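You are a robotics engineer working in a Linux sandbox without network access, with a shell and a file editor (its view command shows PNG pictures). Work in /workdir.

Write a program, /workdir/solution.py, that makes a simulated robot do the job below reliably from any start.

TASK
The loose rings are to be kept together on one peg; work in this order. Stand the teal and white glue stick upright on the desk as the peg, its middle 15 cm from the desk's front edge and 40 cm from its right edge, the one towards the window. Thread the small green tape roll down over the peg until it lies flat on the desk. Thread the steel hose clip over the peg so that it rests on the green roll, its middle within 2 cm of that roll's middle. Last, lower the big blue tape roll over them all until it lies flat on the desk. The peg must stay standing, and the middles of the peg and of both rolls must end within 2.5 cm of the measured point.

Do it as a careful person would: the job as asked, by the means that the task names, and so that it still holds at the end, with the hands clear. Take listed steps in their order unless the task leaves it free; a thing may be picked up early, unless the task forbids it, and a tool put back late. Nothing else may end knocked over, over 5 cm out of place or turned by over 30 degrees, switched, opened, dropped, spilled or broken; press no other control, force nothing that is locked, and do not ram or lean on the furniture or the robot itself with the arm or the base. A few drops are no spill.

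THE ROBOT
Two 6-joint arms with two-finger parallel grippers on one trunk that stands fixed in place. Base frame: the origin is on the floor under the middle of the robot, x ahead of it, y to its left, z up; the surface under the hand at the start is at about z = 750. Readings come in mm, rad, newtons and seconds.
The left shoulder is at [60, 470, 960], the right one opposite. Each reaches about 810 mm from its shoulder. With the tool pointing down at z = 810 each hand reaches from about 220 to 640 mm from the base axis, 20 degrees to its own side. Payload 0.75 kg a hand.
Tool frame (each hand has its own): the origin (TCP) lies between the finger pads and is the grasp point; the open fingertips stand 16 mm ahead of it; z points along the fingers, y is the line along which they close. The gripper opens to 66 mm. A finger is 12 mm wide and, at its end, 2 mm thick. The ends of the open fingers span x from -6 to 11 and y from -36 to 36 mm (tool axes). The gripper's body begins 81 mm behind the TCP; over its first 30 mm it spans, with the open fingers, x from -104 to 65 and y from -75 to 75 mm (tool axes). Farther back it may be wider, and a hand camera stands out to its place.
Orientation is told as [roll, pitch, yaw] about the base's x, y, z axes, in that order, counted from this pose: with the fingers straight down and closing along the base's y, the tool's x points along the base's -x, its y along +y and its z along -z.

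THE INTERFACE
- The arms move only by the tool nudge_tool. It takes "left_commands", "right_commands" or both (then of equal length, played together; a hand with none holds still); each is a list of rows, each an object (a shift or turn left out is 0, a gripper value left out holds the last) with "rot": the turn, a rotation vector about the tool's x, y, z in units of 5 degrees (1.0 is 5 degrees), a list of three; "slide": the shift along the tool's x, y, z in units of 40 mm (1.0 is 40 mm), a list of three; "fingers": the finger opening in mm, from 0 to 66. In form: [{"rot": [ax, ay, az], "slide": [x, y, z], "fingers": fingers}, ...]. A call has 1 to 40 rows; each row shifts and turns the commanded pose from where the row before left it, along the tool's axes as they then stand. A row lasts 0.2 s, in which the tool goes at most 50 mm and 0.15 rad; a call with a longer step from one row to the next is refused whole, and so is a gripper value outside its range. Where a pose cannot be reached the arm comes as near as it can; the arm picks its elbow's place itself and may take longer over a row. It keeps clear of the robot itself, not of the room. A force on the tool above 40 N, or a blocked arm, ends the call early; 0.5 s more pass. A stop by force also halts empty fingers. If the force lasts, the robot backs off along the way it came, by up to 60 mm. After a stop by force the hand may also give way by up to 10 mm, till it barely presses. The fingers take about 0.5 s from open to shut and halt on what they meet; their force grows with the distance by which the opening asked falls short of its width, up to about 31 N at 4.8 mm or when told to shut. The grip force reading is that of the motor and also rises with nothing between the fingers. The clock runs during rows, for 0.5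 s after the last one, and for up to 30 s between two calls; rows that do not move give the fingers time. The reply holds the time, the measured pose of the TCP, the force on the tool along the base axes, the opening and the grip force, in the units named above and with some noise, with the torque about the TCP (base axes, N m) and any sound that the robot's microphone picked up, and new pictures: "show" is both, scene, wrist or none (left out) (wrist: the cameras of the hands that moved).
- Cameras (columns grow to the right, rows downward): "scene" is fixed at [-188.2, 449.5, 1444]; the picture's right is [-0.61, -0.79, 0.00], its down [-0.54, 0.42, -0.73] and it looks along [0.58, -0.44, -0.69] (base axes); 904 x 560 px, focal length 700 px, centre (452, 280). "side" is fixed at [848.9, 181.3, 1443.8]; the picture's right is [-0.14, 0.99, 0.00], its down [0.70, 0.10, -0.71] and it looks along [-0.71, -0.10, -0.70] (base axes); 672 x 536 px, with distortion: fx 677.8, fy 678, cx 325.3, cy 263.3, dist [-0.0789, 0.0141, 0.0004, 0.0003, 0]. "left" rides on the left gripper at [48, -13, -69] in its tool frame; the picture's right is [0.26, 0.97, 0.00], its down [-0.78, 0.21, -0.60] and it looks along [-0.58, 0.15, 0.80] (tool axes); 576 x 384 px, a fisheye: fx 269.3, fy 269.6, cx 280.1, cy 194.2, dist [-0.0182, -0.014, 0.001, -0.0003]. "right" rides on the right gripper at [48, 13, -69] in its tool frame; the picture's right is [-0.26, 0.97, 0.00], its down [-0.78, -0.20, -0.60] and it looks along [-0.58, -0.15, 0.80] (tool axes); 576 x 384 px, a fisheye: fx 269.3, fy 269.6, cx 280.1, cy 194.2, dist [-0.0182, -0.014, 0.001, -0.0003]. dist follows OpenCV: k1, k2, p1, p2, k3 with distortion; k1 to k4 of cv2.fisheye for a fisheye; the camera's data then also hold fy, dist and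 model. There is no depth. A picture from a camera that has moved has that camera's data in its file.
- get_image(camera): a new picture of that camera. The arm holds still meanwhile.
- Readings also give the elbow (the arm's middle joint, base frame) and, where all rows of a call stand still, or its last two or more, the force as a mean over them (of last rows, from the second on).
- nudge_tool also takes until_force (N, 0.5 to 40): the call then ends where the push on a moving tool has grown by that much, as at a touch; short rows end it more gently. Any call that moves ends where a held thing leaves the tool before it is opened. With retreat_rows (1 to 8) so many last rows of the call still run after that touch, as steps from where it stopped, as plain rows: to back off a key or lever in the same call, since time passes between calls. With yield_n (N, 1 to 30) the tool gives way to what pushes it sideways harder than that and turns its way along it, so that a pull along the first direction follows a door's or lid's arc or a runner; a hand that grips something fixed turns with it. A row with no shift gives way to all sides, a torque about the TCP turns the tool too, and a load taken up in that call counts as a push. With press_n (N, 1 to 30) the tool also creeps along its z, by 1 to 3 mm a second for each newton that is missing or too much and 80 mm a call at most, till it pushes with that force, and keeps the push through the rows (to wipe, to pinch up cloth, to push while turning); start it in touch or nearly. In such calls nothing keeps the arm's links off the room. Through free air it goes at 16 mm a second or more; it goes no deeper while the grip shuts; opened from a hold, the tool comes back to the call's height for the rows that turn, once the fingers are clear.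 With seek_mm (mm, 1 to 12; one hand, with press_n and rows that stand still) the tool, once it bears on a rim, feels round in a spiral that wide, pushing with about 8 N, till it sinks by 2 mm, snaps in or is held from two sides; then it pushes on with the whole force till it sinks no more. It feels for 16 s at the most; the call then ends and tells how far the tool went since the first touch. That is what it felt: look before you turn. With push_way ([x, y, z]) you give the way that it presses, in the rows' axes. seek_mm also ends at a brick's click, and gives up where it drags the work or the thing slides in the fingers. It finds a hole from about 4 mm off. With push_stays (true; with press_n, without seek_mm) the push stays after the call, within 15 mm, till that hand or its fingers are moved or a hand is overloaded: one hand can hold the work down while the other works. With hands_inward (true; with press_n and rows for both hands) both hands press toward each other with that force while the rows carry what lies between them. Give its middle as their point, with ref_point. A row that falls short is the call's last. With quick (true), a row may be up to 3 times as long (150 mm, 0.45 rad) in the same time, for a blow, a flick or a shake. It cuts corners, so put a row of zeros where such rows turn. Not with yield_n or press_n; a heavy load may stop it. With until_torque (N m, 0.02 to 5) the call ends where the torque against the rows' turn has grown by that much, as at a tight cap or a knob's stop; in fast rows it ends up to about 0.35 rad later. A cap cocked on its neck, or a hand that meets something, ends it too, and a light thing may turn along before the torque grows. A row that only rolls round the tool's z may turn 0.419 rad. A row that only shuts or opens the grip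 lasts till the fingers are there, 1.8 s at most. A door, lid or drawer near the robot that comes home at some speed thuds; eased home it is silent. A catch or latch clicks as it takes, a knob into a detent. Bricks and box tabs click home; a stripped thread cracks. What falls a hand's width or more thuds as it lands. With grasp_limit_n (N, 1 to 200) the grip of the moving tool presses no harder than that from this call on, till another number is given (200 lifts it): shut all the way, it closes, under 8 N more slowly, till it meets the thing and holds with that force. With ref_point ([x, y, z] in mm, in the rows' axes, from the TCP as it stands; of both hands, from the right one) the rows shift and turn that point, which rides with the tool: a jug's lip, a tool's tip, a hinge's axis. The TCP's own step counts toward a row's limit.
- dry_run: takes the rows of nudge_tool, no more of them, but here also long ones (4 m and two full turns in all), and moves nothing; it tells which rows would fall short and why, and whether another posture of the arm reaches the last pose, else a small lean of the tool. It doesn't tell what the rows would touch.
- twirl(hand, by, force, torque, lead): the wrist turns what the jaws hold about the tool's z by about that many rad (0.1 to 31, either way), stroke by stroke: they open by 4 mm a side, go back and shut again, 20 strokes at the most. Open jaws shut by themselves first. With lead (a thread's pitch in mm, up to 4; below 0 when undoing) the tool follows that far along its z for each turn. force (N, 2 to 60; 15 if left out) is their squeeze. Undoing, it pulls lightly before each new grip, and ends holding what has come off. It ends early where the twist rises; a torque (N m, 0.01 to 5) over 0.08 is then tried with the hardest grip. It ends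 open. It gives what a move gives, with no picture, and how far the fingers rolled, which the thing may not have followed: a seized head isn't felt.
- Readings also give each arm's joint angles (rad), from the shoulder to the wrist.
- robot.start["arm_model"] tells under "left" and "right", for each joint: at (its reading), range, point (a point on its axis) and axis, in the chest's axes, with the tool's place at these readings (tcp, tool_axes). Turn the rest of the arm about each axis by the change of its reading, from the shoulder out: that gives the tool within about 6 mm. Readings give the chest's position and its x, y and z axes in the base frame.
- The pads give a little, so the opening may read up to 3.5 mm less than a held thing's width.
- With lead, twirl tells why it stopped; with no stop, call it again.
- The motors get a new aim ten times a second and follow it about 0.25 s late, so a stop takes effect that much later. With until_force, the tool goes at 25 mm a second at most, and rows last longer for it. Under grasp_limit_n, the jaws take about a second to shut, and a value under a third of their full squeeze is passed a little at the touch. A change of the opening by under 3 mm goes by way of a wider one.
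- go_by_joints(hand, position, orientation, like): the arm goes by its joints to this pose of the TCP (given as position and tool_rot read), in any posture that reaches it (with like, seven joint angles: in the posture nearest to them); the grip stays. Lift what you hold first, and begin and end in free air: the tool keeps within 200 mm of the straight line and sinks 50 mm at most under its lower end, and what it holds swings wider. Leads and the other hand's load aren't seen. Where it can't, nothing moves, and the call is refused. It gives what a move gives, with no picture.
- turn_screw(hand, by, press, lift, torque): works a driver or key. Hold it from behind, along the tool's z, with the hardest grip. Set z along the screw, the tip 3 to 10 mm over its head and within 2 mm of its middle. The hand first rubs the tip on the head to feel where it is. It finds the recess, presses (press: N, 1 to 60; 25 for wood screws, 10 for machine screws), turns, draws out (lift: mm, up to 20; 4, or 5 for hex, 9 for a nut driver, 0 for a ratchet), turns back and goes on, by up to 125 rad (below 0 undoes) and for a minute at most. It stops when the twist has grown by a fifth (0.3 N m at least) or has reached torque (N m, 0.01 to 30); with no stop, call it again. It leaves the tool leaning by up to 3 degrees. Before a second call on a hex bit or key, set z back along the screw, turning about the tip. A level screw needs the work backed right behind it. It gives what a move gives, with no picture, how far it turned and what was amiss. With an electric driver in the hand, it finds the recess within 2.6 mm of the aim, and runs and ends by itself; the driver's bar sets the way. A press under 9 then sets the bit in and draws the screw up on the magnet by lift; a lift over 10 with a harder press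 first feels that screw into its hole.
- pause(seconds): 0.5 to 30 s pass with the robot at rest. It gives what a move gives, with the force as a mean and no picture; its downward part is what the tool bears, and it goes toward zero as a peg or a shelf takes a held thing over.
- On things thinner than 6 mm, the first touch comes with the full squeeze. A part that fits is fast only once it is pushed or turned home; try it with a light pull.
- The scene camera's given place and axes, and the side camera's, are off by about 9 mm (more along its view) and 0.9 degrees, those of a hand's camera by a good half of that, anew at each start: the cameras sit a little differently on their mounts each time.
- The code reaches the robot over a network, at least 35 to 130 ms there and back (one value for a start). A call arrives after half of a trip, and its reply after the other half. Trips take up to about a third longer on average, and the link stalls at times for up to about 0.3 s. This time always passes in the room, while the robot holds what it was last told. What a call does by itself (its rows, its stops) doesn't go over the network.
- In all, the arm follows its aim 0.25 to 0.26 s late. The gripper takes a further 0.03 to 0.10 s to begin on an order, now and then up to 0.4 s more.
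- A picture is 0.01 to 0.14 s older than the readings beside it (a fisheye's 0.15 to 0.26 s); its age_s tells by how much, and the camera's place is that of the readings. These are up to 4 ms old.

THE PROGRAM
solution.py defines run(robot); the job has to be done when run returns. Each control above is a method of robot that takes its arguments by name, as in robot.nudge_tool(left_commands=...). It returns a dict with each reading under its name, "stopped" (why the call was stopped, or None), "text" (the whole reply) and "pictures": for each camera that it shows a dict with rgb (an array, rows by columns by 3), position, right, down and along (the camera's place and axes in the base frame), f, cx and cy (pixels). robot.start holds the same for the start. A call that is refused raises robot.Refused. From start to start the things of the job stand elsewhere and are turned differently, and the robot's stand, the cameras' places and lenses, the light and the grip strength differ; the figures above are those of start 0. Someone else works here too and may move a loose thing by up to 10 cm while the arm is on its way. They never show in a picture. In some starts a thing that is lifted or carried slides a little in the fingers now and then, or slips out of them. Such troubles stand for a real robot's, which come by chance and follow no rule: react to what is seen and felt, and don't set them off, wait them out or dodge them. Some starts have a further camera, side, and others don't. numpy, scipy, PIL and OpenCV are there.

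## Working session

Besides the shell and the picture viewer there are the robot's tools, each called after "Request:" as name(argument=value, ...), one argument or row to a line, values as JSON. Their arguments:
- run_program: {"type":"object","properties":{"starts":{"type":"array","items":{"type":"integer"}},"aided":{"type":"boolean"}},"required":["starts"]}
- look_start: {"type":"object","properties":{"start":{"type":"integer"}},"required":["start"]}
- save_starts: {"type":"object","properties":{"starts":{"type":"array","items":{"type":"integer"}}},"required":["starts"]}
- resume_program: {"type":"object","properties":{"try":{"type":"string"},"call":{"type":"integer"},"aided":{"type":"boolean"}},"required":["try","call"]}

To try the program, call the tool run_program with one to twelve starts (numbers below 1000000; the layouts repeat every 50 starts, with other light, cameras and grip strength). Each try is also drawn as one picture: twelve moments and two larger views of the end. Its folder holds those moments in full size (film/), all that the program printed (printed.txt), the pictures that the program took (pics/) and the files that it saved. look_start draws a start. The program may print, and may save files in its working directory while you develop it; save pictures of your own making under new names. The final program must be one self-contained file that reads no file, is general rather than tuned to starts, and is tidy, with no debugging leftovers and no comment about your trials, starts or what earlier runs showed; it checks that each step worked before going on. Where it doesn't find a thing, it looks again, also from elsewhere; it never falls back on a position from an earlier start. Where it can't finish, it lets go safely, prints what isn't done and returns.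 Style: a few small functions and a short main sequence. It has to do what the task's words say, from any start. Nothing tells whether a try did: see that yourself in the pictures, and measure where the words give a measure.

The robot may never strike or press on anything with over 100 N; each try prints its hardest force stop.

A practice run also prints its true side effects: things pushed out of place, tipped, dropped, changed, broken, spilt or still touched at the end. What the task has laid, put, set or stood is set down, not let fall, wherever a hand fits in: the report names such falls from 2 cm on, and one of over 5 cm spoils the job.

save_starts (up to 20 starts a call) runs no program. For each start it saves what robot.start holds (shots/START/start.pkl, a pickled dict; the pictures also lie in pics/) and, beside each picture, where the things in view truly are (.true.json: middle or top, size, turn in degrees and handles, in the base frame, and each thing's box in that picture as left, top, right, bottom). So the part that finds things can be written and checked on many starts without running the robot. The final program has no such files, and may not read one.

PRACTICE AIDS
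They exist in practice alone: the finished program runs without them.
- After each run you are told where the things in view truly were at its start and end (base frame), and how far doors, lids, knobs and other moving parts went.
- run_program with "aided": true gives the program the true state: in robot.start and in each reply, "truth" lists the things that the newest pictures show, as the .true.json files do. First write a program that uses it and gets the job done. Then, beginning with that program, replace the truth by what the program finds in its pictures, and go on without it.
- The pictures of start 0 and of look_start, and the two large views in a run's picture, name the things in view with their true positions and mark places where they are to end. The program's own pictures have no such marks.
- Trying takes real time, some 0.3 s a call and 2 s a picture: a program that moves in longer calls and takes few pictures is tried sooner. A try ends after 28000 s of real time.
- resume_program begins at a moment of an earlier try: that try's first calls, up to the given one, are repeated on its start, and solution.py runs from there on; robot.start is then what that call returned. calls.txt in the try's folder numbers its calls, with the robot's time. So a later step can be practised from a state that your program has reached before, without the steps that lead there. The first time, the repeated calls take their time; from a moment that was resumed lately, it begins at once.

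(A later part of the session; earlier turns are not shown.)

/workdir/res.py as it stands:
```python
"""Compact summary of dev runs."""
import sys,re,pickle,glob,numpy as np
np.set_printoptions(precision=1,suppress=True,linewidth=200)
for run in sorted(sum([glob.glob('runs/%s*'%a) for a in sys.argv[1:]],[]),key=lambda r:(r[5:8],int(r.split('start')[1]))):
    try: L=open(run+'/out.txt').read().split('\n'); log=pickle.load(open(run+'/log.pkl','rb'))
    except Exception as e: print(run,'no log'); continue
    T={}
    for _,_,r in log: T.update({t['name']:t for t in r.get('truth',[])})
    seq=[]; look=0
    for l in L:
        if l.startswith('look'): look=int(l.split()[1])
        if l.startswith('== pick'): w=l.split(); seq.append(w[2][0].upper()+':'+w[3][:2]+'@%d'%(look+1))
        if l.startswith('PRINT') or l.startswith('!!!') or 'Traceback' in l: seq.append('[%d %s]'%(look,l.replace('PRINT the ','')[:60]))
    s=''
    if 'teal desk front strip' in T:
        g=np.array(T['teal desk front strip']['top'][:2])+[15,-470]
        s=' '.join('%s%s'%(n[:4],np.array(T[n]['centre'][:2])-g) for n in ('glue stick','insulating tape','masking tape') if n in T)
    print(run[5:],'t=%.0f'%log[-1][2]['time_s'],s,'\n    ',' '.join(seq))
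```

```bash
cd /workdir; python3 res.py 020; grep -n "^==" runs/020_start25/out.txt
```

```text
020_start25 t=471 glue[3. 1.] insu[2. 5.] mask[5. 0.] 
     L:gl@8 R:gl@23 R:gr@38 [41 PRINT Trying again: the green tape roll lies otherwise than ] L:gr@42 R:gr@59 R:ho@76 L:bl@92 R:bl@109 [125 PRINT The peg stands with all three rings on it.]
55:== pick left glue stick [488.2 170.2 832.7] yaw -30 lean 15 call 16
95:== place left glue stick [379.7   9.  832.6] yaw -60 lean 15 call 33
159:== pick right glue stick [380.5   7.6 832.8] yaw 60 lean 25 call 52
211:== place right glue stick [452.6 -20.7 832.7] yaw 50 lean 25 call 70
276:== pick right green tape roll [341.4  86.6 773.6] yaw 50 lean 30 call 90
306:== pick left green tape roll [423.1 111.2 773.5] yaw -40 lean 10 call 99
352:== place left green tape roll [353.2  37.6 773.3] yaw -60 lean 10 call 118
440:== pick right green tape roll [353.9  39.1 773.5] yaw 60 lean 20 call 142
490:== place right green tape roll [454.1 -19.5 774. ] yaw 50 lean 20 call 159
563:== pick right hose clip [367.  -66.6 770.2] yaw 100 lean 15 call 181
616:== place right hose clip [454.4 -18.4 789.7] yaw 50 lean 15 call 200
692:== pick left blue tape roll [449.  290.8 781.8] yaw 30 lean 20 call 222
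727:== place left blue tape roll [354.4  29.6 781.4] yaw -30 lean 20 call 239
813:== pick right blue tape roll [385.6  23.8 781.3] yaw 10 lean 25 call 260
870:== place right blue tape roll [476.8 -61.4 782. ] yaw 30 lean 25 call 280
```

View /workdir/runs/020_start25/film.png

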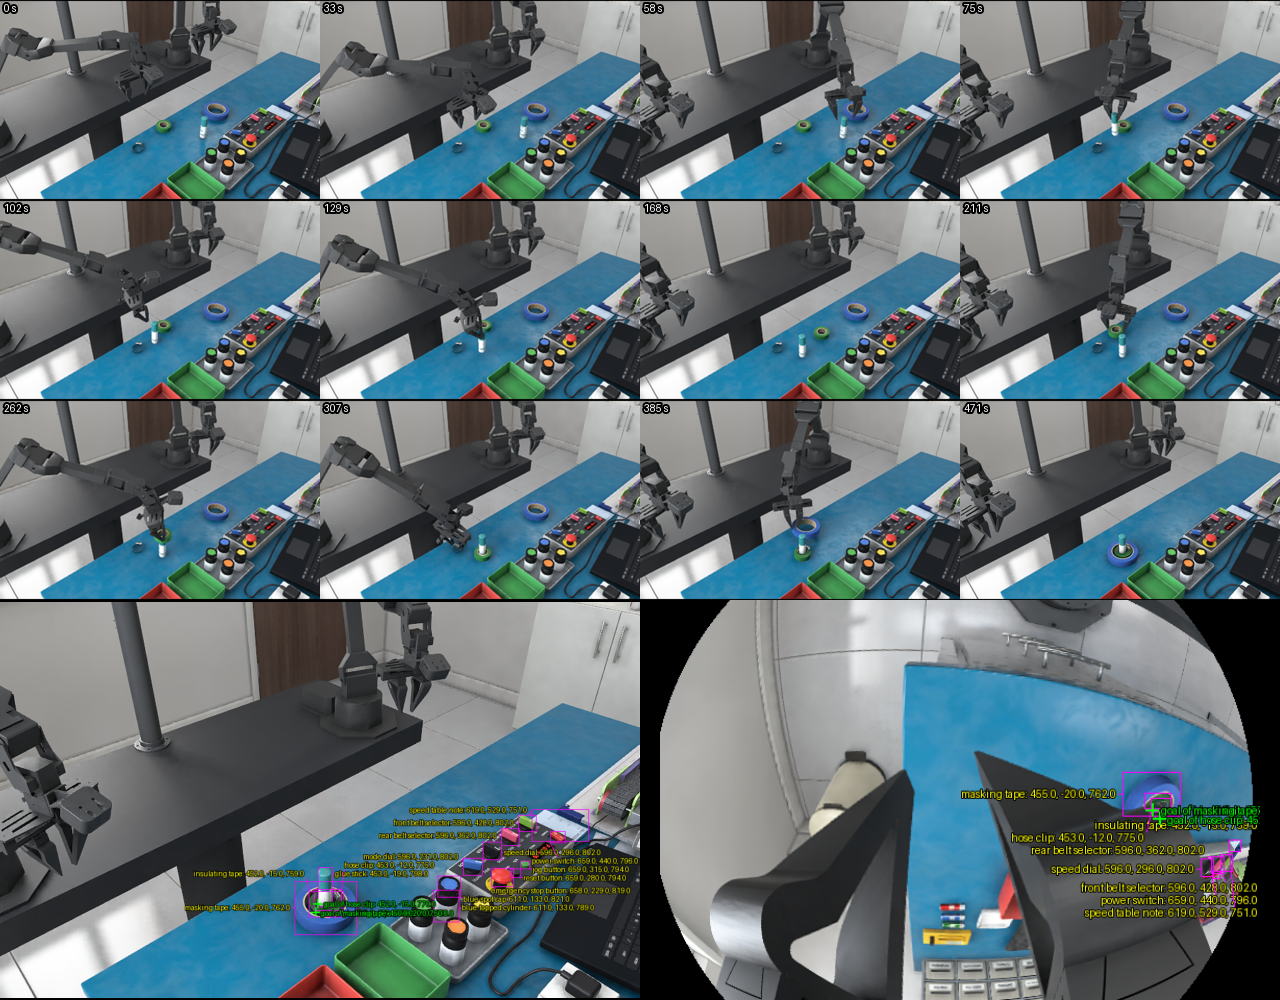

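Request:
run_program(
  starts=[26,27,28,29,30,31,32,33,34,35],
  aided=true,
)

```text
start 26: the program ran to its end; ended at 421 s after 264 calls; force stops 0; side effects: none; picture: runs/021_start26/film.png
truly, at the start (base frame, mm): glue stick middle [424.0, 56.0, 798.0], turned -58.0 degrees; teal desk front strip top [385.0, 400.0, 750.0], turned -90.0 degrees; insulating tape middle [421.0, 156.0, 759.0], turned -106.0 degrees; hose clip middle [313.0, -216.0, 756.0], turned -139.0 degrees; masking tape middle [443.0, 270.0, 762.0], turned 179.0 degrees; speed dial middle [546.0, 246.0, 802.0], turned to 90.0 degrees (shut 0.0, open 180.0); rear belt selector middle [546.0, 312.0, 802.0], turned to 0.0 degrees (shut -45.0, open 45.0); mode dial middle [546.0, 181.0, 802.0], turned to 0.0 degrees (shut 0.0, open 60.0); front belt selector middle [546.0, 378.0, 802.0], turned to 0.0 degrees (shut -45.0, open 45.0); emergency stop button middle [608.0, 179.0, 819.0], slid to 0.0 (shut 0.0, open 6.0); jog button middle [609.0, 265.0, 794.0], slid to -0.0 (shut 0.0, open 3.0); reset button middle [609.0, 230.0, 794.0], slid to -0.0 (shut 0.0, open 3.0); blue-spot cap middle [561.0, 83.0, 821.0], turned -90.0 degrees; power switch middle [609.0, 390.0, 796.0], turned to 11.0 degrees (shut -11.0, open 11.0); blue-topped cylinder middle [561.0, 83.0, 789.0], turned -90.0 degrees; yellow-spot cap middle [629.0, 83.0, 821.0], turned 10.0 degrees
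truly, at the end (base frame, mm): glue stick middle [404.0, -64.0, 798.0], turned -88.0 degrees; teal desk front strip top [385.0, 400.0, 750.0], turned -90.0 degrees; insulating tape middle [405.0, -63.0, 759.0], turned -130.0 degrees; hose clip middle [401.0, -66.0, 775.0], turned -74.0 degrees; masking tape middle [406.0, -61.0, 762.0], turned 27.0 degrees; front belt selector middle [546.0, 378.0, 802.0], turned to 0.0 degrees (shut -45.0, open 45.0); rear belt selector middle [546.0, 312.0, 802.0], turned to 0.0 degrees (shut -45.0, open 45.0); speed dial middle [546.0, 246.0, 802.0], turned to 90.0 degrees (shut 0.0, open 180.0); power switch middle [609.0, 390.0, 796.0], turned to 11.0 degrees (shut -11.0, open 11.0); speed table note middle [569.0, 479.0, 751.0]; mode dial middle [546.0, 181.0, 802.0], turned to 0.0 degrees (shut 0.0, open 60.0); jog button middle [609.0, 265.0, 794.0], slid to -0.0 (shut 0.0, open 3.0); reject bin middle [595.0, -235.0, 775.0], turned -90.0 degrees; reset button middle [609.0, 230.0, 794.0], slid to -0.0 (shut 0.0, open 3.0); emergency stop button middle [608.0, 179.0, 819.0], slid to 0.0 (shut 0.0, open 6.0); blue-spot cap middle [561.0, 83.0, 821.0], turned -90.0 degrees
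truly, parts that move: speed dial turns from 0 (shut) to 180 (open) degrees: 90 at the start, 90 to 90 on the way, 90 at the end; rear belt selector turns from -45 (shut) to 45 (open) degrees: 0 at the start, 0 to 0 on the way, 0 at the end; mode dial turns from 0 (shut) to 60 (open) degrees: 0 at the start, 0 to 0 on the way, 0 at the end; front belt selector turns from -45 (shut) to 45 (open) degrees: 0 at the start, 0 to 0 on the way, 0 at the end; emergency stop button slides from 0 (shut) to 6 (open) mm: 0 at the start, 0 to 0 on the way, 0 at the end; jog button slides from 0 (shut) to 3 (open) mm: -0 at the start, -0 to -0 on the way, -0 at the end; reset button slides from 0 (shut) to 3 (open) mm: -0 at the start, -0 to -0 on the way, -0 at the end; power switch turns from -11 (shut) to 11 (open) degrees: 11 at the start, 11 to 11 on the way, 11 at the end
Trying again: the hose clip lies otherwise than planned.
The peg stands with all three rings on it.

start 27: the program ran to its end; ended at 444 s after 287 calls; force stops 0; side effects: none; picture: runs/021_start27/film.png
truly, at the start (base frame, mm): glue stick middle [489.0, 241.0, 798.0], turned 116.0 degrees; teal desk front strip top [385.0, 450.0, 750.0], turned -90.0 degrees; insulating tape middle [332.0, 13.0, 759.0], turned -167.0 degrees; hose clip middle [468.0, -203.0, 756.0], turned -160.0 degrees; masking tape middle [355.0, 202.0, 762.0], turned -51.0 degrees; green-spot cap middle [561.0, 61.0, 821.0], turned -40.0 degrees; pass bin middle [595.0, -55.0, 775.0], turned -90.0 degrees; reject bin middle [595.0, -185.0, 775.0], turned -90.0 degrees; green-topped cylinder middle [561.0, 61.0, 789.0], turned -40.0 degrees; orange-spot cap middle [629.0, 61.0, 821.0], turned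 60.0 degrees; blue-spot cap middle [561.0, 133.0, 821.0], turned -90.0 degrees; orange-topped cylinder middle [629.0, 61.0, 789.0], turned 60.0 degrees; blue-topped cylinder middle [561.0, 133.0, 789.0], turned -90.0 degrees; mode dial middle [546.0, 231.0, 802.0], turned to 0.0 degrees (shut 0.0, open 60.0); grey test piece tray middle [595.0, 97.0, 759.0], turned -90.0 degrees; yellow-spot cap middle [629.0, 133.0, 821.0], turned 10.0 degrees
truly, at the end (base frame, mm): glue stick middle [403.0, -18.0, 798.0], turned 47.0 degrees; teal desk front strip top [385.0, 450.0, 750.0], turned -90.0 degrees; insulating tape middle [407.0, -20.0, 759.0], turned -146.0 degrees; hose clip middle [403.0, -19.0, 775.0], turned -76.0 degrees; masking tape middle [406.0, -16.0, 762.0], turned -126.0 degrees; rear belt selector middle [546.0, 362.0, 802.0], turned to 0.0 degrees (shut -45.0, open 45.0); front belt selector middle [546.0, 428.0, 802.0], turned to 0.0 degrees (shut -45.0, open 45.0); speed dial middle [546.0, 296.0, 802.0], turned to 90.0 degrees (shut 0.0, open 180.0); mode dial middle [546.0, 231.0, 802.0], turned to 0.0 degrees (shut 0.0, open 60.0); power switch middle [609.0, 440.0, 796.0], turned to 11.0 degrees (shut -11.0, open 11.0); jog button middle [609.0, 315.0, 794.0], slid to -0.0 (shut 0.0, open 3.0); reset button middle [609.0, 280.0, 794.0], slid to -0.0 (shut 0.0, open 3.0); emergency stop button middle [608.0, 229.0, 819.0], slid to 0.0 (shut 0.0, open 6.0); speed table note middle [569.0, 529.0, 751.0]; blue-spot cap middle [561.0, 133.0, 821.0], turned -90.0 degrees; reject bin middle [595.0, -185.0, 775.0], turned -90.0 degrees
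truly, parts that move: mode dial turns from 0 (shut) to 60 (open) degrees: 0 at the start, 0 to 0 on the way, 0 at the end; rear belt selector turns from -45 (shut) to 45 (open) degrees: 0 at the start, 0 to 0 on the way, 0 at the end; front belt selector turns from -45 (shut) to 45 (open) degrees: 0 at the start, 0 to 0 on the way, 0 at the end; speed dial turns from 0 (shut) to 180 (open) degrees: 90 at the start, 90 to 90 on the way, 90 at the end; power switch turns from -11 (shut) to 11 (open) degrees: 11 at the start, 11 to 11 on the way, 11 at the end; jog button slides from 0 (shut) to 3 (open) mm: -0 at the start, -0 to -0 on the way, -0 at the end; reset button slides from 0 (shut) to 3 (open) mm: -0 at the start, -0 to -0 on the way, -0 at the end; emergency stop button slides from 0 (shut) to 6 (open) mm: 0 at the start, 0 to 0 on the way, 0 at the end
Trying again: the hose clip lies otherwise than planned.
Trying again: the hose clip lies otherwise than planned.
The peg stands with all three rings on it.

start 28: the program ran to its end; ended at 367 s after 243 calls; force stops 0; side effects: none; picture: runs/021_start28/film.png
truly, at the start (base frame, mm): glue stick middle [433.0, 78.0, 798.0], turned -72.0 degrees; teal desk front strip top [385.0, 450.0, 750.0], turned -90.0 degrees; insulating tape middle [294.0, 156.0, 759.0], turned 60.0 degrees; hose clip middle [302.0, -130.0, 756.0], turned 118.0 degrees; masking tape middle [306.0, 312.0, 762.0], turned 23.0 degrees; mode dial middle [546.0, 231.0, 802.0], turned to 0.0 degrees (shut 0.0, open 60.0); speed dial middle [546.0, 296.0, 802.0], turned to 90.0 degrees (shut 0.0, open 180.0); blue-spot cap middle [561.0, 133.0, 821.0], turned -90.0 degrees; rear belt selector middle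 [546.0, 362.0, 802.0], turned to 0.0 degrees (shut -45.0, open 45.0); emergency stop button middle [608.0, 229.0, 819.0], slid to 0.0 (shut 0.0, open 6.0); blue-topped cylinder middle [561.0, 133.0, 789.0], turned -90.0 degrees; green-spot cap middle [561.0, 61.0, 821.0], turned -40.0 degrees; reset button middle [609.0, 280.0, 794.0], slid to -0.0 (shut 0.0, open 3.0); front belt selector middle [546.0, 428.0, 802.0], turned to 0.0 degrees (shut -45.0, open 45.0); jog button middle [609.0, 315.0, 794.0], slid to -0.0 (shut 0.0, open 3.0); yellow-spot cap middle [629.0, 133.0, 821.0], turned 10.0 degrees
truly, at the end (base frame, mm): glue stick middle [401.0, -19.0, 798.0], turned -30.0 degrees; teal desk front strip top [385.0, 450.0, 750.0], turned -90.0 degrees; insulating tape middle [403.0, -17.0, 759.0], turned -8.0 degrees; hose clip middle [405.0, -17.0, 775.0], turned 128.0 degrees; masking tape middle [404.0, -13.0, 762.0], turned -24.0 degrees; rear belt selector middle [546.0, 362.0, 802.0], turned to 0.0 degrees (shut -45.0, open 45.0); front belt selector middle [546.0, 428.0, 802.0], turned to 0.0 degrees (shut -45.0, open 45.0); speed dial middle [546.0, 296.0, 802.0], turned to 90.0 degrees (shut 0.0, open 180.0); mode dial middle [546.0, 231.0, 802.0], turned to 0.0 degrees (shut 0.0, open 60.0); power switch middle [609.0, 440.0, 796.0], turned to 11.0 degrees (shut -11.0, open 11.0); emergency stop button middle [608.0, 229.0, 819.0], slid to 0.0 (shut 0.0, open 6.0); speed table note middle [569.0, 529.0, 751.0]; blue-spot cap middle [561.0, 133.0, 821.0], turned -90.0 degrees; reject bin middle [595.0, -185.0, 775.0], turned -90.0 degrees; blue-topped cylinder middle [561.0, 133.0, 789.0], turned -90.0 degrees
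truly, parts that move: mode dial turns from 0 (shut) to 60 (open) degrees: 0 at the start, 0 to 0 on the way, 0 at the end; speed dial turns from 0 (shut) to 180 (open) degrees: 90 at the start, 90 to 90 on the way, 90 at the end; rear belt selector turns from -45 (shut) to 45 (open) degrees: 0 at the start, 0 to 0 on the way, 0 at the end; emergency stop button slides from 0 (shut) to 6 (open) mm: 0 at the start, 0 to 0 on the way, 0 at the end; reset button slides from 0 (shut) to 3 (open) mm: -0 at the start, -0 to -0 on the way, -0 at the end; front belt selector turns from -45 (shut) to 45 (open) degrees: 0 at the start, 0 to 0 on the way, 0 at the end; jog button slides from 0 (shut) to 3 (open) mm: -0 at the start, -0 to -0 on the way, -0 at the end; power switch turns from -11 (shut) to 11 (open) degrees: 11 at the start, 11 to 11 on the way, 11 at the end
The peg stands with all three rings on it.

start 29: the program ran to its end; ended at 470 s after 306 calls; force stops 0; side effects: none; picture: runs/021_start29/film.png
truly, at the start (base frame, mm): glue stick middle [438.0, 159.0, 798.0], turned -58.0 degrees; teal desk front strip top [385.0, 450.0, 750.0], turned -90.0 degrees; insulating tape middle [412.0, 64.0, 759.0], turned 69.0 degrees; hose clip middle [397.0, -168.0, 756.0], turned -175.0 degrees; masking tape middle [299.0, 378.0, 762.0], turned 11.0 degrees; green-spot cap middle [561.0, 61.0, 821.0], turned -40.0 degrees; green-topped cylinder middle [561.0, 61.0, 789.0], turned -40.0 degrees; pass bin middle [595.0, -55.0, 775.0], turned -90.0 degrees; blue-spot cap middle [561.0, 133.0, 821.0], turned -90.0 degrees; mode dial middle [546.0, 231.0, 802.0], turned to 0.0 degrees (shut 0.0, open 60.0); reject bin middle [595.0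, -185.0, 775.0], turned -90.0 degrees; speed dial middle [546.0, 296.0, 802.0], turned to 90.0 degrees (shut 0.0, open 180.0); orange-spot cap middle [629.0, 61.0, 821.0], turned 60.0 degrees; blue-topped cylinder middle [561.0, 133.0, 789.0], turned -90.0 degrees; emergency stop button middle [608.0, 229.0, 819.0], slid to 0.0 (shut 0.0, open 6.0); orange-topped cylinder middle [629.0, 61.0, 789.0], turned 60.0 degrees
truly, at the end (base frame, mm): glue stick middle [403.0, -18.0, 798.0], turned -88.0 degrees; teal desk front strip top [385.0, 450.0, 750.0], turned -90.0 degrees; insulating tape middle [402.0, -15.0, 759.0], turned 65.0 degrees; hose clip middle [403.0, -14.0, 775.0], turned 162.0 degrees; masking tape middle [404.0, -17.0, 762.0], turned 72.0 degrees; rear belt selector middle [546.0, 362.0, 802.0], turned to 0.0 degrees (shut -45.0, open 45.0); front belt selector middle [546.0, 428.0, 802.0], turned to 0.0 degrees (shut -45.0, open 45.0); speed dial middle [546.0, 296.0, 802.0], turned to 90.0 degrees (shut 0.0, open 180.0); mode dial middle [546.0, 231.0, 802.0], turned to 0.0 degrees (shut 0.0, open 60.0); power switch middle [609.0, 440.0, 796.0], turned to 11.0 degrees (shut -11.0, open 11.0); jog button middle [609.0, 315.0, 794.0], slid to -0.0 (shut 0.0, open 3.0); reset button middle [609.0, 280.0, 794.0], slid to -0.0 (shut 0.0, open 3.0); emergency stop button middle [608.0, 229.0, 819.0], slid to 0.0 (shut 0.0, open 6.0); blue-spot cap middle [561.0, 133.0, 821.0], turned -90.0 degrees; blue-topped cylinder middle [561.0, 133.0, 789.0], turned -90.0 degrees; reject bin middle [595.0, -185.0, 775.0], turned -90.0 degrees
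truly, parts that move: mode dial turns from 0 (shut) to 60 (open) degrees: 0 at the start, 0 to 0 on the way, 0 at the end; speed dial turns from 0 (shut) to 180 (open) degrees: 90 at the start, 90 to 90 on the way, 90 at the end; emergency stop button slides from 0 (shut) to 6 (open) mm: 0 at the start, 0 to 0 on the way, 0 at the end; rear belt selector turns from -45 (shut) to 45 (open) degrees: 0 at the start, 0 to 0 on the way, 0 at the end; front belt selector turns from -45 (shut) to 45 (open) degrees: 0 at the start, 0 to 0 on the way, 0 at the end; power switch turns from -11 (shut) to 11 (open) degrees: 11 at the start, 11 to 11 on the way, 11 at the end; jog button slides from 0 (shut) to 3 (open) mm: -0 at the start, -0 to -0 on the way, -0 at the end; reset button slides from 0 (shut) to 3 (open) mm: -0 at the start, -0 to -0 on the way, -0 at the end
Trying again: the hose clip lies otherwise than planned.
The peg stands with all three rings on it.

start 30: the program ran to its end; ended at 487 s after 327 calls; force stops 0; side effects: none; picture: runs/021_start30/film.png
truly, at the start (base frame, mm): glue stick middle [500.0, 159.0, 798.0], turned 90.0 degrees; teal desk front strip top [435.0, 450.0, 750.0], turned -90.0 degrees; insulating tape middle [359.0, 134.0, 759.0], turned -175.0 degrees; hose clip middle [366.0, -115.0, 756.0], turned 149.0 degrees; masking tape middle [360.0, 293.0, 762.0], turned -118.0 degrees; rear belt selector middle [596.0, 362.0, 802.0], turned to 0.0 degrees (shut -45.0, open 45.0); speed dial middle [596.0, 296.0, 802.0], turned to 90.0 degrees (shut 0.0, open 180.0); front belt selector middle [596.0, 428.0, 802.0], turned to 0.0 degrees (shut -45.0, open 45.0); mode dial middle [596.0, 231.0,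 802.0], turned to 0.0 degrees (shut 0.0, open 60.0); jog button middle [659.0, 315.0, 794.0], slid to -0.0 (shut 0.0, open 3.0); emergency stop button middle [658.0, 229.0, 819.0], slid to 0.0 (shut 0.0, open 6.0); reset button middle [659.0, 280.0, 794.0], slid to -0.0 (shut 0.0, open 3.0); blue-spot cap middle [611.0, 133.0, 821.0], turned -90.0 degrees; power switch middle [659.0, 440.0, 796.0], turned to 11.0 degrees (shut -11.0, open 11.0); blue-topped cylinder middle [611.0, 133.0, 789.0], turned -90.0 degrees; speed table note middle [619.0, 529.0, 751.0]
truly, at the end (base frame, mm): glue stick middle [453.0, -16.0, 798.0], turned 50.0 degrees; teal desk front strip top [435.0, 450.0, 750.0], turned -90.0 degrees; insulating tape middle [453.0, -16.0, 759.0], turned 135.0 degrees; hose clip middle [454.0, -13.0, 775.0], turned 150.0 degrees; masking tape middle [452.0, -18.0, 762.0], turned 175.0 degrees; rear belt selector middle [596.0, 362.0, 802.0], turned to 0.0 degrees (shut -45.0, open 45.0); front belt selector middle [596.0, 428.0, 802.0], turned to 0.0 degrees (shut -45.0, open 45.0); speed dial middle [596.0, 296.0, 802.0], turned to 90.0 degrees (shut 0.0, open 180.0); mode dial middle [596.0, 231.0, 802.0], turned to 0.0 degrees (shut 0.0, open 60.0); power switch middle [659.0, 440.0, 796.0], turned to 11.0 degrees (shut -11.0, open 11.0); jog button middle [659.0, 315.0, 794.0], slid to -0.0 (shut 0.0, open 3.0); reset button middle [659.0, 280.0, 794.0], slid to -0.0 (shut 0.0, open 3.0); speed table note middle [619.0, 529.0, 751.0]; emergency stop button middle [658.0, 229.0, 819.0], slid to 0.0 (shut 0.0, open 6.0); blue-spot cap middle [611.0, 133.0, 821.0], turned -90.0 degrees
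truly, parts that move: rear belt selector turns from -45 (shut) to 45 (open) degrees: 0 at the start, 0 to 0 on the way, 0 at the end; speed dial turns from 0 (shut) to 180 (open) degrees: 90 at the start, 90 to 90 on the way, 90 at the end; front belt selector turns from -45 (shut) to 45 (open) degrees: 0 at the start, 0 to 0 on the way, 0 at the end; mode dial turns from 0 (shut) to 60 (open) degrees: 0 at the start, 0 to 0 on the way, 0 at the end; jog button slides from 0 (shut) to 3 (open) mm: -0 at the start, -0 to -0 on the way, -0 at the end; emergency stop button slides from 0 (shut) to 6 (open) mm: 0 at the start, 0 to 0 on the way, 0 at the end; reset button slides from 0 (shut) to 3 (open) mm: -0 at the start, -0 to -0 on the way, -0 at the end; power switch turns from -11 (shut) to 11 (open) degrees: 11 at the start, 11 to 11 on the way, 11 at the end
Trying again: the green tape roll lies otherwise than planned.
The peg stands with all three rings on it.

start 31: the program ran to its end; ended at 289 s after 182 calls; force stops 0; side effects: none; picture: runs/021_start31/film.png
truly, at the start (base frame, mm): glue stick middle [469.0, -15.0, 798.0], turned -131.0 degrees; teal desk front strip top [385.0, 350.0, 750.0], turned -90.0 degrees; insulating tape middle [458.0, 54.0, 759.0], turned -95.0 degrees; hose clip middle [398.0, -286.0, 756.0], turned -34.0 degrees; masking tape middle [316.0, 161.0, 762.0], turned -145.0 degrees; blue-spot cap middle [561.0, 33.0, 821.0], turned -90.0 degrees; mode dial middle [546.0, 131.0, 802.0], turned to 0.0 degrees (shut 0.0, open 60.0); green-spot cap middle [561.0, -39.0, 821.0], turned -40.0 degrees; blue-topped cylinder middle [561.0, 33.0, 789.0], turned -90.0 degrees; speed dial middle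 [546.0, 196.0, 802.0], turned to 90.0 degrees (shut 0.0, open 180.0); emergency stop button middle [608.0, 129.0, 819.0], slid to 0.0 (shut 0.0, open 6.0); green-topped cylinder middle [561.0, -39.0, 789.0], turned -40.0 degrees; yellow-spot cap middle [629.0, 33.0, 821.0], turned 10.0 degrees; rear belt selector middle [546.0, 262.0, 802.0], turned to 0.0 degrees (shut -45.0, open 45.0); orange-spot cap middle [629.0, -39.0, 821.0], turned 60.0 degrees; reset button middle [609.0, 180.0, 794.0], slid to -0.0 (shut 0.0, open 3.0)
truly, at the end (base frame, mm): glue stick middle [405.0, -116.0, 798.0], turned -150.0 degrees; teal desk front strip top [385.0, 350.0, 750.0], turned -90.0 degrees; insulating tape middle [404.0, -117.0, 759.0], turned -144.0 degrees; hose clip middle [401.0, -120.0, 775.0], turned -12.0 degrees; masking tape middle [408.0, -116.0, 762.0], turned -94.0 degrees; front belt selector middle [546.0, 328.0, 802.0], turned to 0.0 degrees (shut -45.0, open 45.0); rear belt selector middle [546.0, 262.0, 802.0], turned to 0.0 degrees (shut -45.0, open 45.0); speed dial middle [546.0, 196.0, 802.0], turned to 90.0 degrees (shut 0.0, open 180.0); speed table note middle [569.0, 429.0, 751.0]; power switch middle [609.0, 340.0, 796.0], turned to 11.0 degrees (shut -11.0, open 11.0); reject bin middle [595.0, -285.0, 775.0], turned -90.0 degrees; mode dial middle [546.0, 131.0, 802.0], turned to 0.0 degrees (shut 0.0, open 60.0); jog button middle [609.0, 215.0, 794.0], slid to -0.0 (shut 0.0, open 3.0); reset button middle [609.0, 180.0, 794.0], slid to -0.0 (shut 0.0, open 3.0); front drive wheel middle [641.0, 534.0, 801.0], turned to 0.0 degrees (shut 0.0, open 360.0); pass bin middle [595.0, -155.0, 775.0], turned -90.0 degrees
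truly, parts that move: mode dial turns from 0 (shut) to 60 (open) degrees: 0 at the start, 0 to 0 on the way, 0 at the end; speed dial turns from 0 (shut) to 180 (open) degrees: 90 at the start, 90 to 90 on the way, 90 at the end; emergency stop button slides from 0 (shut) to 6 (open) mm: 0 at the start, 0 to 0 on the way, 0 at the end; rear belt selector turns from -45 (shut) to 45 (open) degrees: 0 at the start, 0 to 0 on the way, 0 at the end; reset button slides from 0 (shut) to 3 (open) mm: -0 at the start, -0 to -0 on the way, -0 at the end; front belt selector turns from -45 (shut) to 45 (open) degrees: 0 at the start, 0 to 0 on the way, 0 at the end; power switch turns from -11 (shut) to 11 (open) degrees: 11 at the start, 11 to 11 on the way, 11 at the end; jog button slides from 0 (shut) to 3 (open) mm: -0 at the start, -0 to -0 on the way, -0 at the end
The peg stands with all three rings on it.

start 32: the program ran to its end; ended at 453 s after 272 calls; force stops 0; side effects: none; picture: runs/021_start32/film.png
truly, at the start (base frame, mm): glue stick middle [536.0, 25.0, 798.0], turned -47.0 degrees; teal desk front strip top [435.0, 400.0, 750.0], turned -90.0 degrees; insulating tape middle [356.0, -45.0, 759.0], turned -137.0 degrees; hose clip middle [521.0, -166.0, 756.0], turned -163.0 degrees; masking tape middle [499.0, 238.0, 762.0], turned 20.0 degrees; blue-spot cap middle [611.0, 83.0, 821.0], turned -90.0 degrees; mode dial middle [596.0, 181.0, 802.0], turned to 0.0 degrees (shut 0.0, open 60.0); green-spot cap middle [611.0, 11.0, 821.0], turned -40.0 degrees; blue-topped cylinder middle [611.0, 83.0, 789.0], turned -90.0 degrees; speed dial middle [596.0, 246.0, 802.0], turned to 90.0 degrees (shut 0.0, open 180.0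); green-topped cylinder middle [611.0, 11.0, 789.0], turned -40.0 degrees; emergency stop button middle [658.0, 179.0, 819.0], slid to 0.0 (shut 0.0, open 6.0); rear belt selector middle [596.0, 312.0, 802.0], turned to 0.0 degrees (shut -45.0, open 45.0); yellow-spot cap middle [679.0, 83.0, 821.0], turned 10.0 degrees; pass bin middle [645.0, -105.0, 775.0], turned -90.0 degrees; orange-spot cap middle [679.0, 11.0, 821.0], turned 60.0 degrees
truly, at the end (base frame, mm): glue stick middle [455.0, -66.0, 798.0], turned -137.0 degrees; teal desk front strip top [435.0, 400.0, 750.0], turned -90.0 degrees; insulating tape middle [454.0, -65.0, 759.0], turned -127.0 degrees; hose clip middle [521.0, -166.0, 756.0], turned -163.0 degrees; masking tape middle [499.0, 238.0, 762.0], turned 20.0 degrees; front belt selector middle [596.0, 378.0, 802.0], turned to 0.0 degrees (shut -45.0, open 45.0); rear belt selector middle [596.0, 312.0, 802.0], turned to 0.0 degrees (shut -45.0, open 45.0); speed dial middle [596.0, 246.0, 802.0], turned to 90.0 degrees (shut 0.0, open 180.0); mode dial middle [596.0, 181.0, 802.0], turned to 0.0 degrees (shut 0.0, open 60.0); speed table note middle [619.0, 479.0, 751.0]; power switch middle [659.0, 390.0, 796.0], turned to 11.0 degrees (shut -11.0, open 11.0); reject bin middle [645.0, -235.0, 775.0], turned -90.0 degrees; jog button middle [659.0, 265.0, 794.0], slid to -0.0 (shut 0.0, open 3.0); reset button middle [659.0, 230.0, 794.0], slid to -0.0 (shut 0.0, open 3.0)
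truly, parts that move: mode dial turns from 0 (shut) to 60 (open) degrees: 0 at the start, 0 to 0 on the way, 0 at the end; speed dial turns from 0 (shut) to 180 (open) degrees: 90 at the start, 90 to 90 on the way, 90 at the end; emergency stop button slides from 0 (shut) to 6 (open) mm: 0 at the start, 0 to 0 on the way, 0 at the end; rear belt selector turns from -45 (shut) to 45 (open) degrees: 0 at the start, 0 to 0 on the way, 0 at the end; front belt selector turns from -45 (shut) to 45 (open) degrees: 0 at the start, 0 to 0 on the way, 0 at the end; power switch turns from -11 (shut) to 11 (open) degrees: 11 at the start, 11 to 11 on the way, 11 at the end; jog button slides from 0 (shut) to 3 (open) mm: -0 at the start, -0 to -0 on the way, -0 at the end; reset button slides from 0 (shut) to 3 (open) mm: -0 at the start, -0 to -0 on the way, -0 at the end
Trying again: the hose clip lies otherwise than planned.
Trying again: the hose clip lies otherwise than planned.
Trying again: the hose clip lies otherwise than planned.
Trying again: the hose clip lies otherwise than planned.
Trying again: the hose clip lies otherwise than planned.
Trying again: the hose clip lies otherwise than planned.
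Trying again: the hose clip lies otherwise than planned.
Trying again: the hose clip lies otherwise than planned.
Trying again: the hose clip lies otherwise than planned.
Trying again: the hose clip lies otherwise than planned.
Trying again: the hose clip lies otherwise than planned.
Trying again: the hose clip lies otherwise than planned.
Trying again: the hose clip lies otherwise than planned.
Trying again: the hose clip lies otherwise than planned.
Trying again: the hose clip lies otherwise than planned.
Trying again: the hose clip lies otherwise than planned.
Trying again: the hose clip lies otherwise than planned.
Trying again: the hose clip lies otherwise than planned.
Trying again: the hose clip lies otherwise than planned.
Trying again: the hose clip lies otherwise than planned.
Trying again: the hose clip lies otherwise than planned.
Giving up: too many steps went wrong.
Not in place: hose clip, blue tape roll.

start 33: the program ran to its end; ended at 37 s after 18 calls; force stops 0; side effects: none; picture: runs/021_start33/film.png
truly, at the start (base frame, mm): glue stick middle [487.0, 83.0, 798.0], turned -132.0 degrees; teal desk front strip top [385.0, 350.0, 750.0], turned -90.0 degrees; insulating tape middle [378.0, -40.0, 759.0], turned -88.0 degrees; hose clip middle [452.0, -208.0, 756.0], turned -73.0 degrees; masking tape middle [386.0, 229.0, 762.0], turned -147.0 degrees; mode dial middle [546.0, 131.0, 802.0], turned to 0.0 degrees (shut 0.0, open 60.0); speed dial middle [546.0, 196.0, 802.0], turned to 90.0 degrees (shut 0.0, open 180.0); blue-spot cap middle [561.0, 33.0, 821.0], turned -90.0 degrees; green-spot cap middle [561.0, -39.0, 821.0], turned -40.0 degrees; rear belt selector middle [546.0, 262.0, 802.0], turned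 to 0.0 degrees (shut -45.0, open 45.0); blue-topped cylinder middle [561.0, 33.0, 789.0], turned -90.0 degrees; emergency stop button middle [608.0, 129.0, 819.0], slid to 0.0 (shut 0.0, open 6.0); green-topped cylinder middle [561.0, -39.0, 789.0], turned -40.0 degrees; reset button middle [609.0, 180.0, 794.0], slid to -0.0 (shut 0.0, open 3.0); front belt selector middle [546.0, 328.0, 802.0], turned to 0.0 degrees (shut -45.0, open 45.0); jog button middle [609.0, 215.0, 794.0], slid to -0.0 (shut 0.0, open 3.0)
truly, at the end (base frame, mm): glue stick middle [487.0, 83.0, 798.0], turned -132.0 degrees; teal desk front strip top [385.0, 350.0, 750.0], turned -90.0 degrees; insulating tape middle [378.0, -40.0, 759.0], turned -88.0 degrees; hose clip middle [452.0, -208.0, 756.0], turned -73.0 degrees; masking tape middle [386.0, 229.0, 762.0], turned -147.0 degrees; front belt selector middle [546.0, 328.0, 802.0], turned to 0.0 degrees (shut -45.0, open 45.0); rear belt selector middle [546.0, 262.0, 802.0], turned to 0.0 degrees (shut -45.0, open 45.0); speed dial middle [546.0, 196.0, 802.0], turned to 90.0 degrees (shut 0.0, open 180.0); speed table note middle [569.0, 429.0, 751.0]; power switch middle [609.0, 340.0, 796.0], turned to 11.0 degrees (shut -11.0, open 11.0); reject bin middle [595.0, -285.0, 775.0], turned -90.0 degrees; mode dial middle [546.0, 131.0, 802.0], turned to 0.0 degrees (shut 0.0, open 60.0); jog button middle [609.0, 215.0, 794.0], slid to -0.0 (shut 0.0, open 3.0); reset button middle [609.0, 180.0, 794.0], slid to -0.0 (shut 0.0, open 3.0); front drive wheel middle [641.0, 534.0, 801.0], turned to 0.0 degrees (shut 0.0, open 360.0); emergency stop button middle [608.0, 129.0, 819.0], slid to 0.0 (shut 0.0, open 6.0)
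truly, parts that move: mode dial turns from 0 (shut) to 60 (open) degrees: 0 at the start, 0 to 0 on the way, 0 at the end; speed dial turns from 0 (shut) to 180 (open) degrees: 90 at the start, 90 to 90 on the way, 90 at the end; rear belt selector turns from -45 (shut) to 45 (open) degrees: 0 at the start, 0 to 0 on the way, 0 at the end; emergency stop button slides from 0 (shut) to 6 (open) mm: 0 at the start, 0 to 0 on the way, 0 at the end; reset button slides from 0 (shut) to 3 (open) mm: -0 at the start, -0 to -0 on the way, -0 at the end; front belt selector turns from -45 (shut) to 45 (open) degrees: 0 at the start, 0 to 0 on the way, 0 at the end; jog button slides from 0 (shut) to 3 (open) mm: -0 at the start, -0 to -0 on the way, -0 at the end; power switch turns from -11 (shut) to 11 (open) degrees: 11 at the start, 11 to 11 on the way, 11 at the end
Giving up: the desk's corner was not found.
Not in place: glue stick, green tape roll, hose clip, blue tape roll.

start 34: the program ran to its end; ended at 347 s after 216 calls; force stops 0; side effects: none; picture: runs/021_start34/film.png
truly, at the start (base frame, mm): glue stick middle [483.0, -7.0, 798.0], turned 126.0 degrees; teal desk front strip top [385.0, 400.0, 750.0], turned -90.0 degrees; insulating tape middle [312.0, -58.0, 759.0], turned -142.0 degrees; hose clip middle [322.0, -161.0, 756.0], turned -71.0 degrees; masking tape middle [328.0, 207.0, 762.0], turned -75.0 degrees; green-spot cap middle [561.0, 11.0, 821.0], turned -40.0 degrees; blue-spot cap middle [561.0, 83.0, 821.0], turned -90.0 degrees; mode dial middle [546.0, 181.0, 802.0], turned to 0.0 degrees (shut 0.0, open 60.0); green-topped cylinder middle [561.0, 11.0, 789.0], turned -40.0 degrees; speed dial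 middle [546.0, 246.0, 802.0], turned to 90.0 degrees (shut 0.0, open 180.0); pass bin middle [595.0, -105.0, 775.0], turned -90.0 degrees; blue-topped cylinder middle [561.0, 83.0, 789.0], turned -90.0 degrees; emergency stop button middle [608.0, 179.0, 819.0], slid to 0.0 (shut 0.0, open 6.0); reject bin middle [595.0, -235.0, 775.0], turned -90.0 degrees; rear belt selector middle [546.0, 312.0, 802.0], turned to 0.0 degrees (shut -45.0, open 45.0); orange-spot cap middle [629.0, 11.0, 821.0], turned 60.0 degrees
truly, at the end (base frame, mm): glue stick middle [403.0, -64.0, 798.0], turned 136.0 degrees; teal desk front strip top [385.0, 400.0, 750.0], turned -90.0 degrees; insulating tape middle [405.0, -68.0, 759.0], turned -133.0 degrees; hose clip middle [400.0, -67.0, 775.0], turned -72.0 degrees; masking tape middle [404.0, -64.0, 762.0], turned -155.0 degrees; rear belt selector middle [546.0, 312.0, 802.0], turned to 0.0 degrees (shut -45.0, open 45.0); speed dial middle [546.0, 246.0, 802.0], turned to 90.0 degrees (shut 0.0, open 180.0); mode dial middle [546.0, 181.0, 802.0], turned to 0.0 degrees (shut 0.0, open 60.0); reset button middle [609.0, 230.0, 794.0], slid to -0.0 (shut 0.0, open 3.0); reject bin middle [595.0, -235.0, 775.0], turned -90.0 degrees; emergency stop button middle [608.0, 179.0, 819.0], slid to 0.0 (shut 0.0, open 6.0); blue-spot cap middle [561.0, 83.0, 821.0], turned -90.0 degrees; blue-topped cylinder middle [561.0, 83.0, 789.0], turned -90.0 degrees
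truly, parts that move: mode dial turns from 0 (shut) to 60 (open) degrees: 0 at the start, 0 to 0 on the way, 0 at the end; speed dial turns from 0 (shut) to 180 (open) degrees: 90 at the start, 90 to 90 on the way, 90 at the end; emergency stop button slides from 0 (shut) to 6 (open) mm: 0 at the start, 0 to 0 on the way, 0 at the end; rear belt selector turns from -45 (shut) to 45 (open) degrees: 0 at the start, 0 to 0 on the way, 0 at the end; front belt selector turns from -45 (shut) to 45 (open) degrees: 0 at the start, 0 to 0 on the way, 0 at the end; power switch turns from -11 (shut) to 11 (open) degrees: 11 at the start, 11 to 11 on the way, 11 at the end; jog button slides from 0 (shut) to 3 (open) mm: -0 at the start, -0 to -0 on the way, -0 at the end; reset button slides from 0 (shut) to 3 (open) mm: -0 at the start, -0 to -0 on the way, -0 at the end
The peg stands with all three rings on it.

start 35: the program ran to its end; ended at 354 s after 224 calls; force stops 0; side effects: none; picture: runs/021_start35/film.png
truly, at the start (base frame, mm): glue stick middle [477.0, -40.0, 798.0], turned 74.0 degrees; teal desk front strip top [385.0, 400.0, 750.0], turned -90.0 degrees; insulating tape middle [317.0, 137.0, 759.0], turned 55.0 degrees; hose clip middle [421.0, -218.0, 756.0], turned -168.0 degrees; masking tape middle [360.0, 353.0, 762.0], turned 22.0 degrees; green-spot cap middle [561.0, 11.0, 821.0], turned -40.0 degrees; pass bin middle [595.0, -105.0, 775.0], turned -90.0 degrees; green-topped cylinder middle [561.0, 11.0, 789.0], turned -40.0 degrees; reject bin middle [595.0, -235.0, 775.0], turned -90.0 degrees; orange-spot cap middle [629.0, 11.0, 821.0], turned 60.0 degrees; blue-spot cap middle [561.0, 83.0, 821.0],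 turned -90.0 degrees; mode dial middle [546.0, 181.0, 802.0], turned to 0.0 degrees (shut 0.0, open 60.0); orange-topped cylinder middle [629.0, 11.0, 789.0], turned 60.0 degrees; blue-topped cylinder middle [561.0, 83.0, 789.0], turned -90.0 degrees; speed dial middle [546.0, 246.0, 802.0], turned to 90.0 degrees (shut 0.0, open 180.0); grey test piece tray middle [595.0, 47.0, 759.0], turned -90.0 degrees
truly, at the end (base frame, mm): glue stick middle [403.0, -64.0, 798.0], turned 93.0 degrees; teal desk front strip top [385.0, 400.0, 750.0], turned -90.0 degrees; insulating tape middle [405.0, -59.0, 759.0], turned -18.0 degrees; hose clip middle [407.0, -56.0, 775.0], turned 165.0 degrees; masking tape middle [403.0, -63.0, 762.0], turned 8.0 degrees; front belt selector middle [546.0, 378.0, 802.0], turned to 0.0 degrees (shut -45.0, open 45.0); rear belt selector middle [546.0, 312.0, 802.0], turned to 0.0 degrees (shut -45.0, open 45.0); speed dial middle [546.0, 246.0, 802.0], turned to 90.0 degrees (shut 0.0, open 180.0); power switch middle [609.0, 390.0, 796.0], turned to 11.0 degrees (shut -11.0, open 11.0); mode dial middle [546.0, 181.0, 802.0], turned to 0.0 degrees (shut 0.0, open 60.0); speed table note middle [569.0, 479.0, 751.0]; jog button middle [609.0, 265.0, 794.0], slid to -0.0 (shut 0.0, open 3.0); reject bin middle [595.0, -235.0, 775.0], turned -90.0 degrees; reset button middle [609.0, 230.0, 794.0], slid to -0.0 (shut 0.0, open 3.0); emergency stop button middle [608.0, 179.0, 819.0], slid to 0.0 (shut 0.0, open 6.0); blue-spot cap middle [561.0, 83.0, 821.0], turned -90.0 degrees
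truly, parts that move: mode dial turns from 0 (shut) to 60 (open) degrees: 0 at the start, 0 to 0 on the way, 0 at the end; speed dial turns from 0 (shut) to 180 (open) degrees: 90 at the start, 90 to 90 on the way, 90 at the end; front belt selector turns from -45 (shut) to 45 (open) degrees: 0 at the start, 0 to 0 on the way, 0 at the end; rear belt selector turns from -45 (shut) to 45 (open) degrees: 0 at the start, 0 to 0 on the way, 0 at the end; power switch turns from -11 (shut) to 11 (open) degrees: 11 at the start, 11 to 11 on the way, 11 at the end; jog button slides from 0 (shut) to 3 (open) mm: -0 at the start, -0 to -0 on the way, -0 at the end; reset button slides from 0 (shut) to 3 (open) mm: -0 at the start, -0 to -0 on the way, -0 at the end; emergency stop button slides from 0 (shut) to 6 (open) mm: 0 at the start, 0 to 0 on the way, 0 at the end
The peg stands with all three rings on it.
```

```bash
cd /workdir; python3 res.py 021 | cut -c1-420; cat runs/021_start33/out.txt | cut -c1-200; cat ovs.py; python3 ovs.py 0.5 3 021_start33:1,2,3,4,5,6
```

```text
021_start26 t=421 glue[4. 6.] insu[5. 7.] mask[6. 9.] 
     R:gl@6 L:gr@21 R:gr@38 R:ho@55 [55 PRINT Trying again: the hose clip lies otherwise than planne] R:ho@56 L:bl@72 R:bl@89 [105 PRINT The peg stands with all three rings on it.]
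021_start27 t=444 glue[3. 2.] insu[7. 0.] mask[6. 4.] 
     L:gl@7 R:gl@22 R:gr@37 R:ho@54 [57 PRINT Trying again: the hose clip lies otherwise than planne] R:ho@58 [58 PRINT Trying again: the hose clip lies otherwise than planne] R:ho@59 L:bl@75 R:bl@92 [108 PRINT The peg stands with all three rings on it.]
021_start28 t=367 glue[1. 1.] insu[3. 3.] mask[4. 7.] 
     R:gl@6 R:gr@21 R:ho@38 L:bl@54 R:bl@71 [87 PRINT The peg stands with all three rings on it.]
021_start29 t=470 glue[3. 2.] insu[2. 5.] mask[4. 3.] 
     L:gl@6 R:gl@21 L:gr@36 R:gr@53 R:ho@70 [70 PRINT Trying again: the hose clip lies otherwise than planne] R:ho@71 L:bl@87 R:bl@104 [120 PRINT The peg stands with all three rings on it.]
021_start30 t=486 glue[3. 4.] insu[3. 4.] mask[2. 2.] 
     L:gl@8 R:gl@23 L:gr@38 R:gr@55 [58 PRINT Trying again: the green tape roll lies otherwise than ] R:gr@59 R:ho@76 L:bl@92 R:bl@109 [125 PRINT The peg stands with all three rings on it.]
021_start31 t=288 glue[5. 4.] insu[4. 3.] mask[8. 4.] 
     R:gl@6 R:gr@21 R:ho@38 R:bl@54 [70 PRINT The peg stands with all three rings on it.]
021_start32 t=452 glue[5. 4.] insu[4. 5.] mask[ 49. 308.] 
     L:gl@6 R:gl@21 R:gr@36 R:ho@53 [56 PRINT Trying again: the hose clip lies otherwise than planne] R:ho@57 [57 PRINT Trying again: the hose clip lies otherwise than planne] R:ho@58 [62 PRINT Trying again: the hose clip lies otherwise than planne] R:ho@63 [63 PRINT Trying again: the hose clip lies otherwise than planne] R:ho@64 [67 PRINT Trying again: the hose clip lies otherwise than planne] R:ho@68 [68 PRINT Tryi
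021_start33 t=37 glue[ 87. 203.] insu[-22.  80.] mask[-14. 349.] 
     [8 PRINT Giving up: the desk's corner was not found.] [8 PRINT Not in place: glue stick, green tape roll, hose clip, ]
021_start34 t=347 glue[3. 6.] insu[5. 2.] mask[4. 6.] 
     R:gl@6 R:gr@21 R:ho@38 L:bl@54 R:bl@71 [87 PRINT The peg stands with all three rings on it.]
021_start35 t=354 glue[3. 6.] insu[ 5. 11.] mask[3. 7.] 
     R:gl@6 R:gr@21 R:ho@38 L:bl@54 R:bl@71 [87 PRINT The peg stands with all three rings on it.]
    glide left [300. 380. 980.] yaw -20 lean 0 err [ 0.8 -2.6  1.5] t=4
    glide right [ 350. -330.  920.] yaw -70 lean 0 err [-0.3  2.2 -0.3] t=8
look 1 right [ 349.7 -327.8  919.7] ['desk']
    best finger 0.84 [2.4 6.1 4.8] 8788 0.5s
    fit finger vis 1.00 match 0.99 shift [ 0.6  0.6 -1.9] [ 0.2  0.  -0.6]
    best desk   0.60 [ 249.2 -400.2  750. ] 2756 0.2s
    fit desk   vis 0.34 match 0.32 shift [-9.4 -3.7  2.2] [-1.8  2.8  1.2]
    seen  | offsets [0. 0. 0. 0. 0. 0.]
    glide right [ 340. -400.  920.] yaw -50 lean 0 err [-2.   0.4 -0.2] t=11
look 2 right [ 338.  -399.6  919.8] ['desk']
    best desk   0.57 [ 238.8 -501.3  750. ] 2756 0.2s
    fit desk   vis 0.27 match 1.00 shift [  1.8 -24.5   5.6] [-2.6  4.1  1. ]
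    seen  | offsets [0. 0. 0. 0. 0. 0.]
    glide right [ 400. -300.  920.] yaw -80 lean 0 err [ 0.6 -3.3 -4.3] t=14
look 3 right [ 400.6 -303.3  915.7] ['desk']
    best desk   0.65 [ 244.6 -381.3  750. ] 2876 0.2s
    fit desk   vis 0.38 match 0.40 shift [-10.    9.9  -0.4] [ 1.3 -0.3 -0.5]
    seen  | offsets [0. 0. 0. 0. 0. 0.]
    glide right [ 400. -430.  920.] yaw -90 lean 0 err [-0.7  2.3  0.8] t=17
look 4 right [ 399.3 -427.7  920.8] ['desk']
    best desk   0.68 [ 233.7 -507.3  750. ] 2756 0.2s
    fit desk   vis 0.27 match 0.82 shift [  1.3 -14.1   1.5] [-0.7  0.3  1.3]
    seen  | offsets [0. 0. 0. 0. 0. 0.]
    glide right [ 350. -330.  920.] yaw -70 lean 0 err [ 3.2 -0.4  1.4] t=20
look 5 right [ 353.2 -330.4  921.4] ['desk']
    best desk   0.58 [ 242.9 -409.8  750. ] 2756 0.2s
    fit desk   vis 0.34 match 0.32 shift [-3.6  4.4  2. ] [-1.7  2.8  1.5]
    seen  | offsets [0. 0. 0. 0. 0. 0.]
    glide right [ 340. -400.  920.] yaw -50 lean 0 err [-1.3  2.3  2.2] t=23
look 6 right [ 338.7 -397.7  922.2] ['desk']
    best desk   0.56 [ 239.  -507.6  750. ] 2716 0.2s
    fit desk   vis 0.26 match 1.00 shift [  0.5 -19.4   5.2] [-2.3  4.1  0.9]
    seen  | offsets [0. 0. 0. 0. 0. 0.]
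    glide right [ 400. -300.  920.] yaw -80 lean 0 err [ 1.3 -1.1 -4.8] t=27
look 7 right [ 401.3 -301.1  915.2] ['desk']
    best desk   0.65 [ 244.8 -386.6  750. ] 2912 0.2s
    fit desk   vis 0.37 match 0.36 shift [-11.   14.2  -0.6] [ 1.4 -0.2 -0.7]
    seen  | offsets [0. 0. 0. 0. 0. 0.]
    glide right [ 400. -430.  920.] yaw -90 lean 0 err [-0.4  1.   1.8] t=30
look 8 right [ 399.6 -429.   921.8] ['desk']
    best desk   0.68 [ 234.  -508.7  750. ] 2732 0.2s
    fit desk   vis 0.29 match 0.93 shift [  1.8 -13.    1.5] [-0.7  0.3  1.6]
    seen  | offsets [0. 0. 0. 0. 0. 0.]
PRINT Giving up: the desk's corner was not found.
    glide right [ 300. -380.  980.] yaw 20 lean 0 err [ 0.8 -2.7  1.8] t=37
PRINT Not in place: glue stick, green tape roll, hose clip, blue tape roll.
import sys,pickle,cv2,numpy as np
# ovs.py scale cols RUN:n,n RUN:n ...
sc,cols=float(sys.argv[1]),int(sys.argv[2]); ims=[]
for a in sys.argv[3:]:
    run,ns=a.split(':'); O=pickle.load(open('runs/%s/overlays.pkl'%run,'rb'))
    for n in ns.split(','): ims.append(cv2.resize(cv2.imdecode(O[int(n)-1],1),None,fx=sc,fy=sc,interpolation=cv2.INTER_AREA))
while len(ims)%cols: ims.append(ims[0]*0)
cv2.imwrite('tmp/a.png',np.vstack([np.hstack(ims[i:i+cols]) for i in range(0,len(ims),cols)]))
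```

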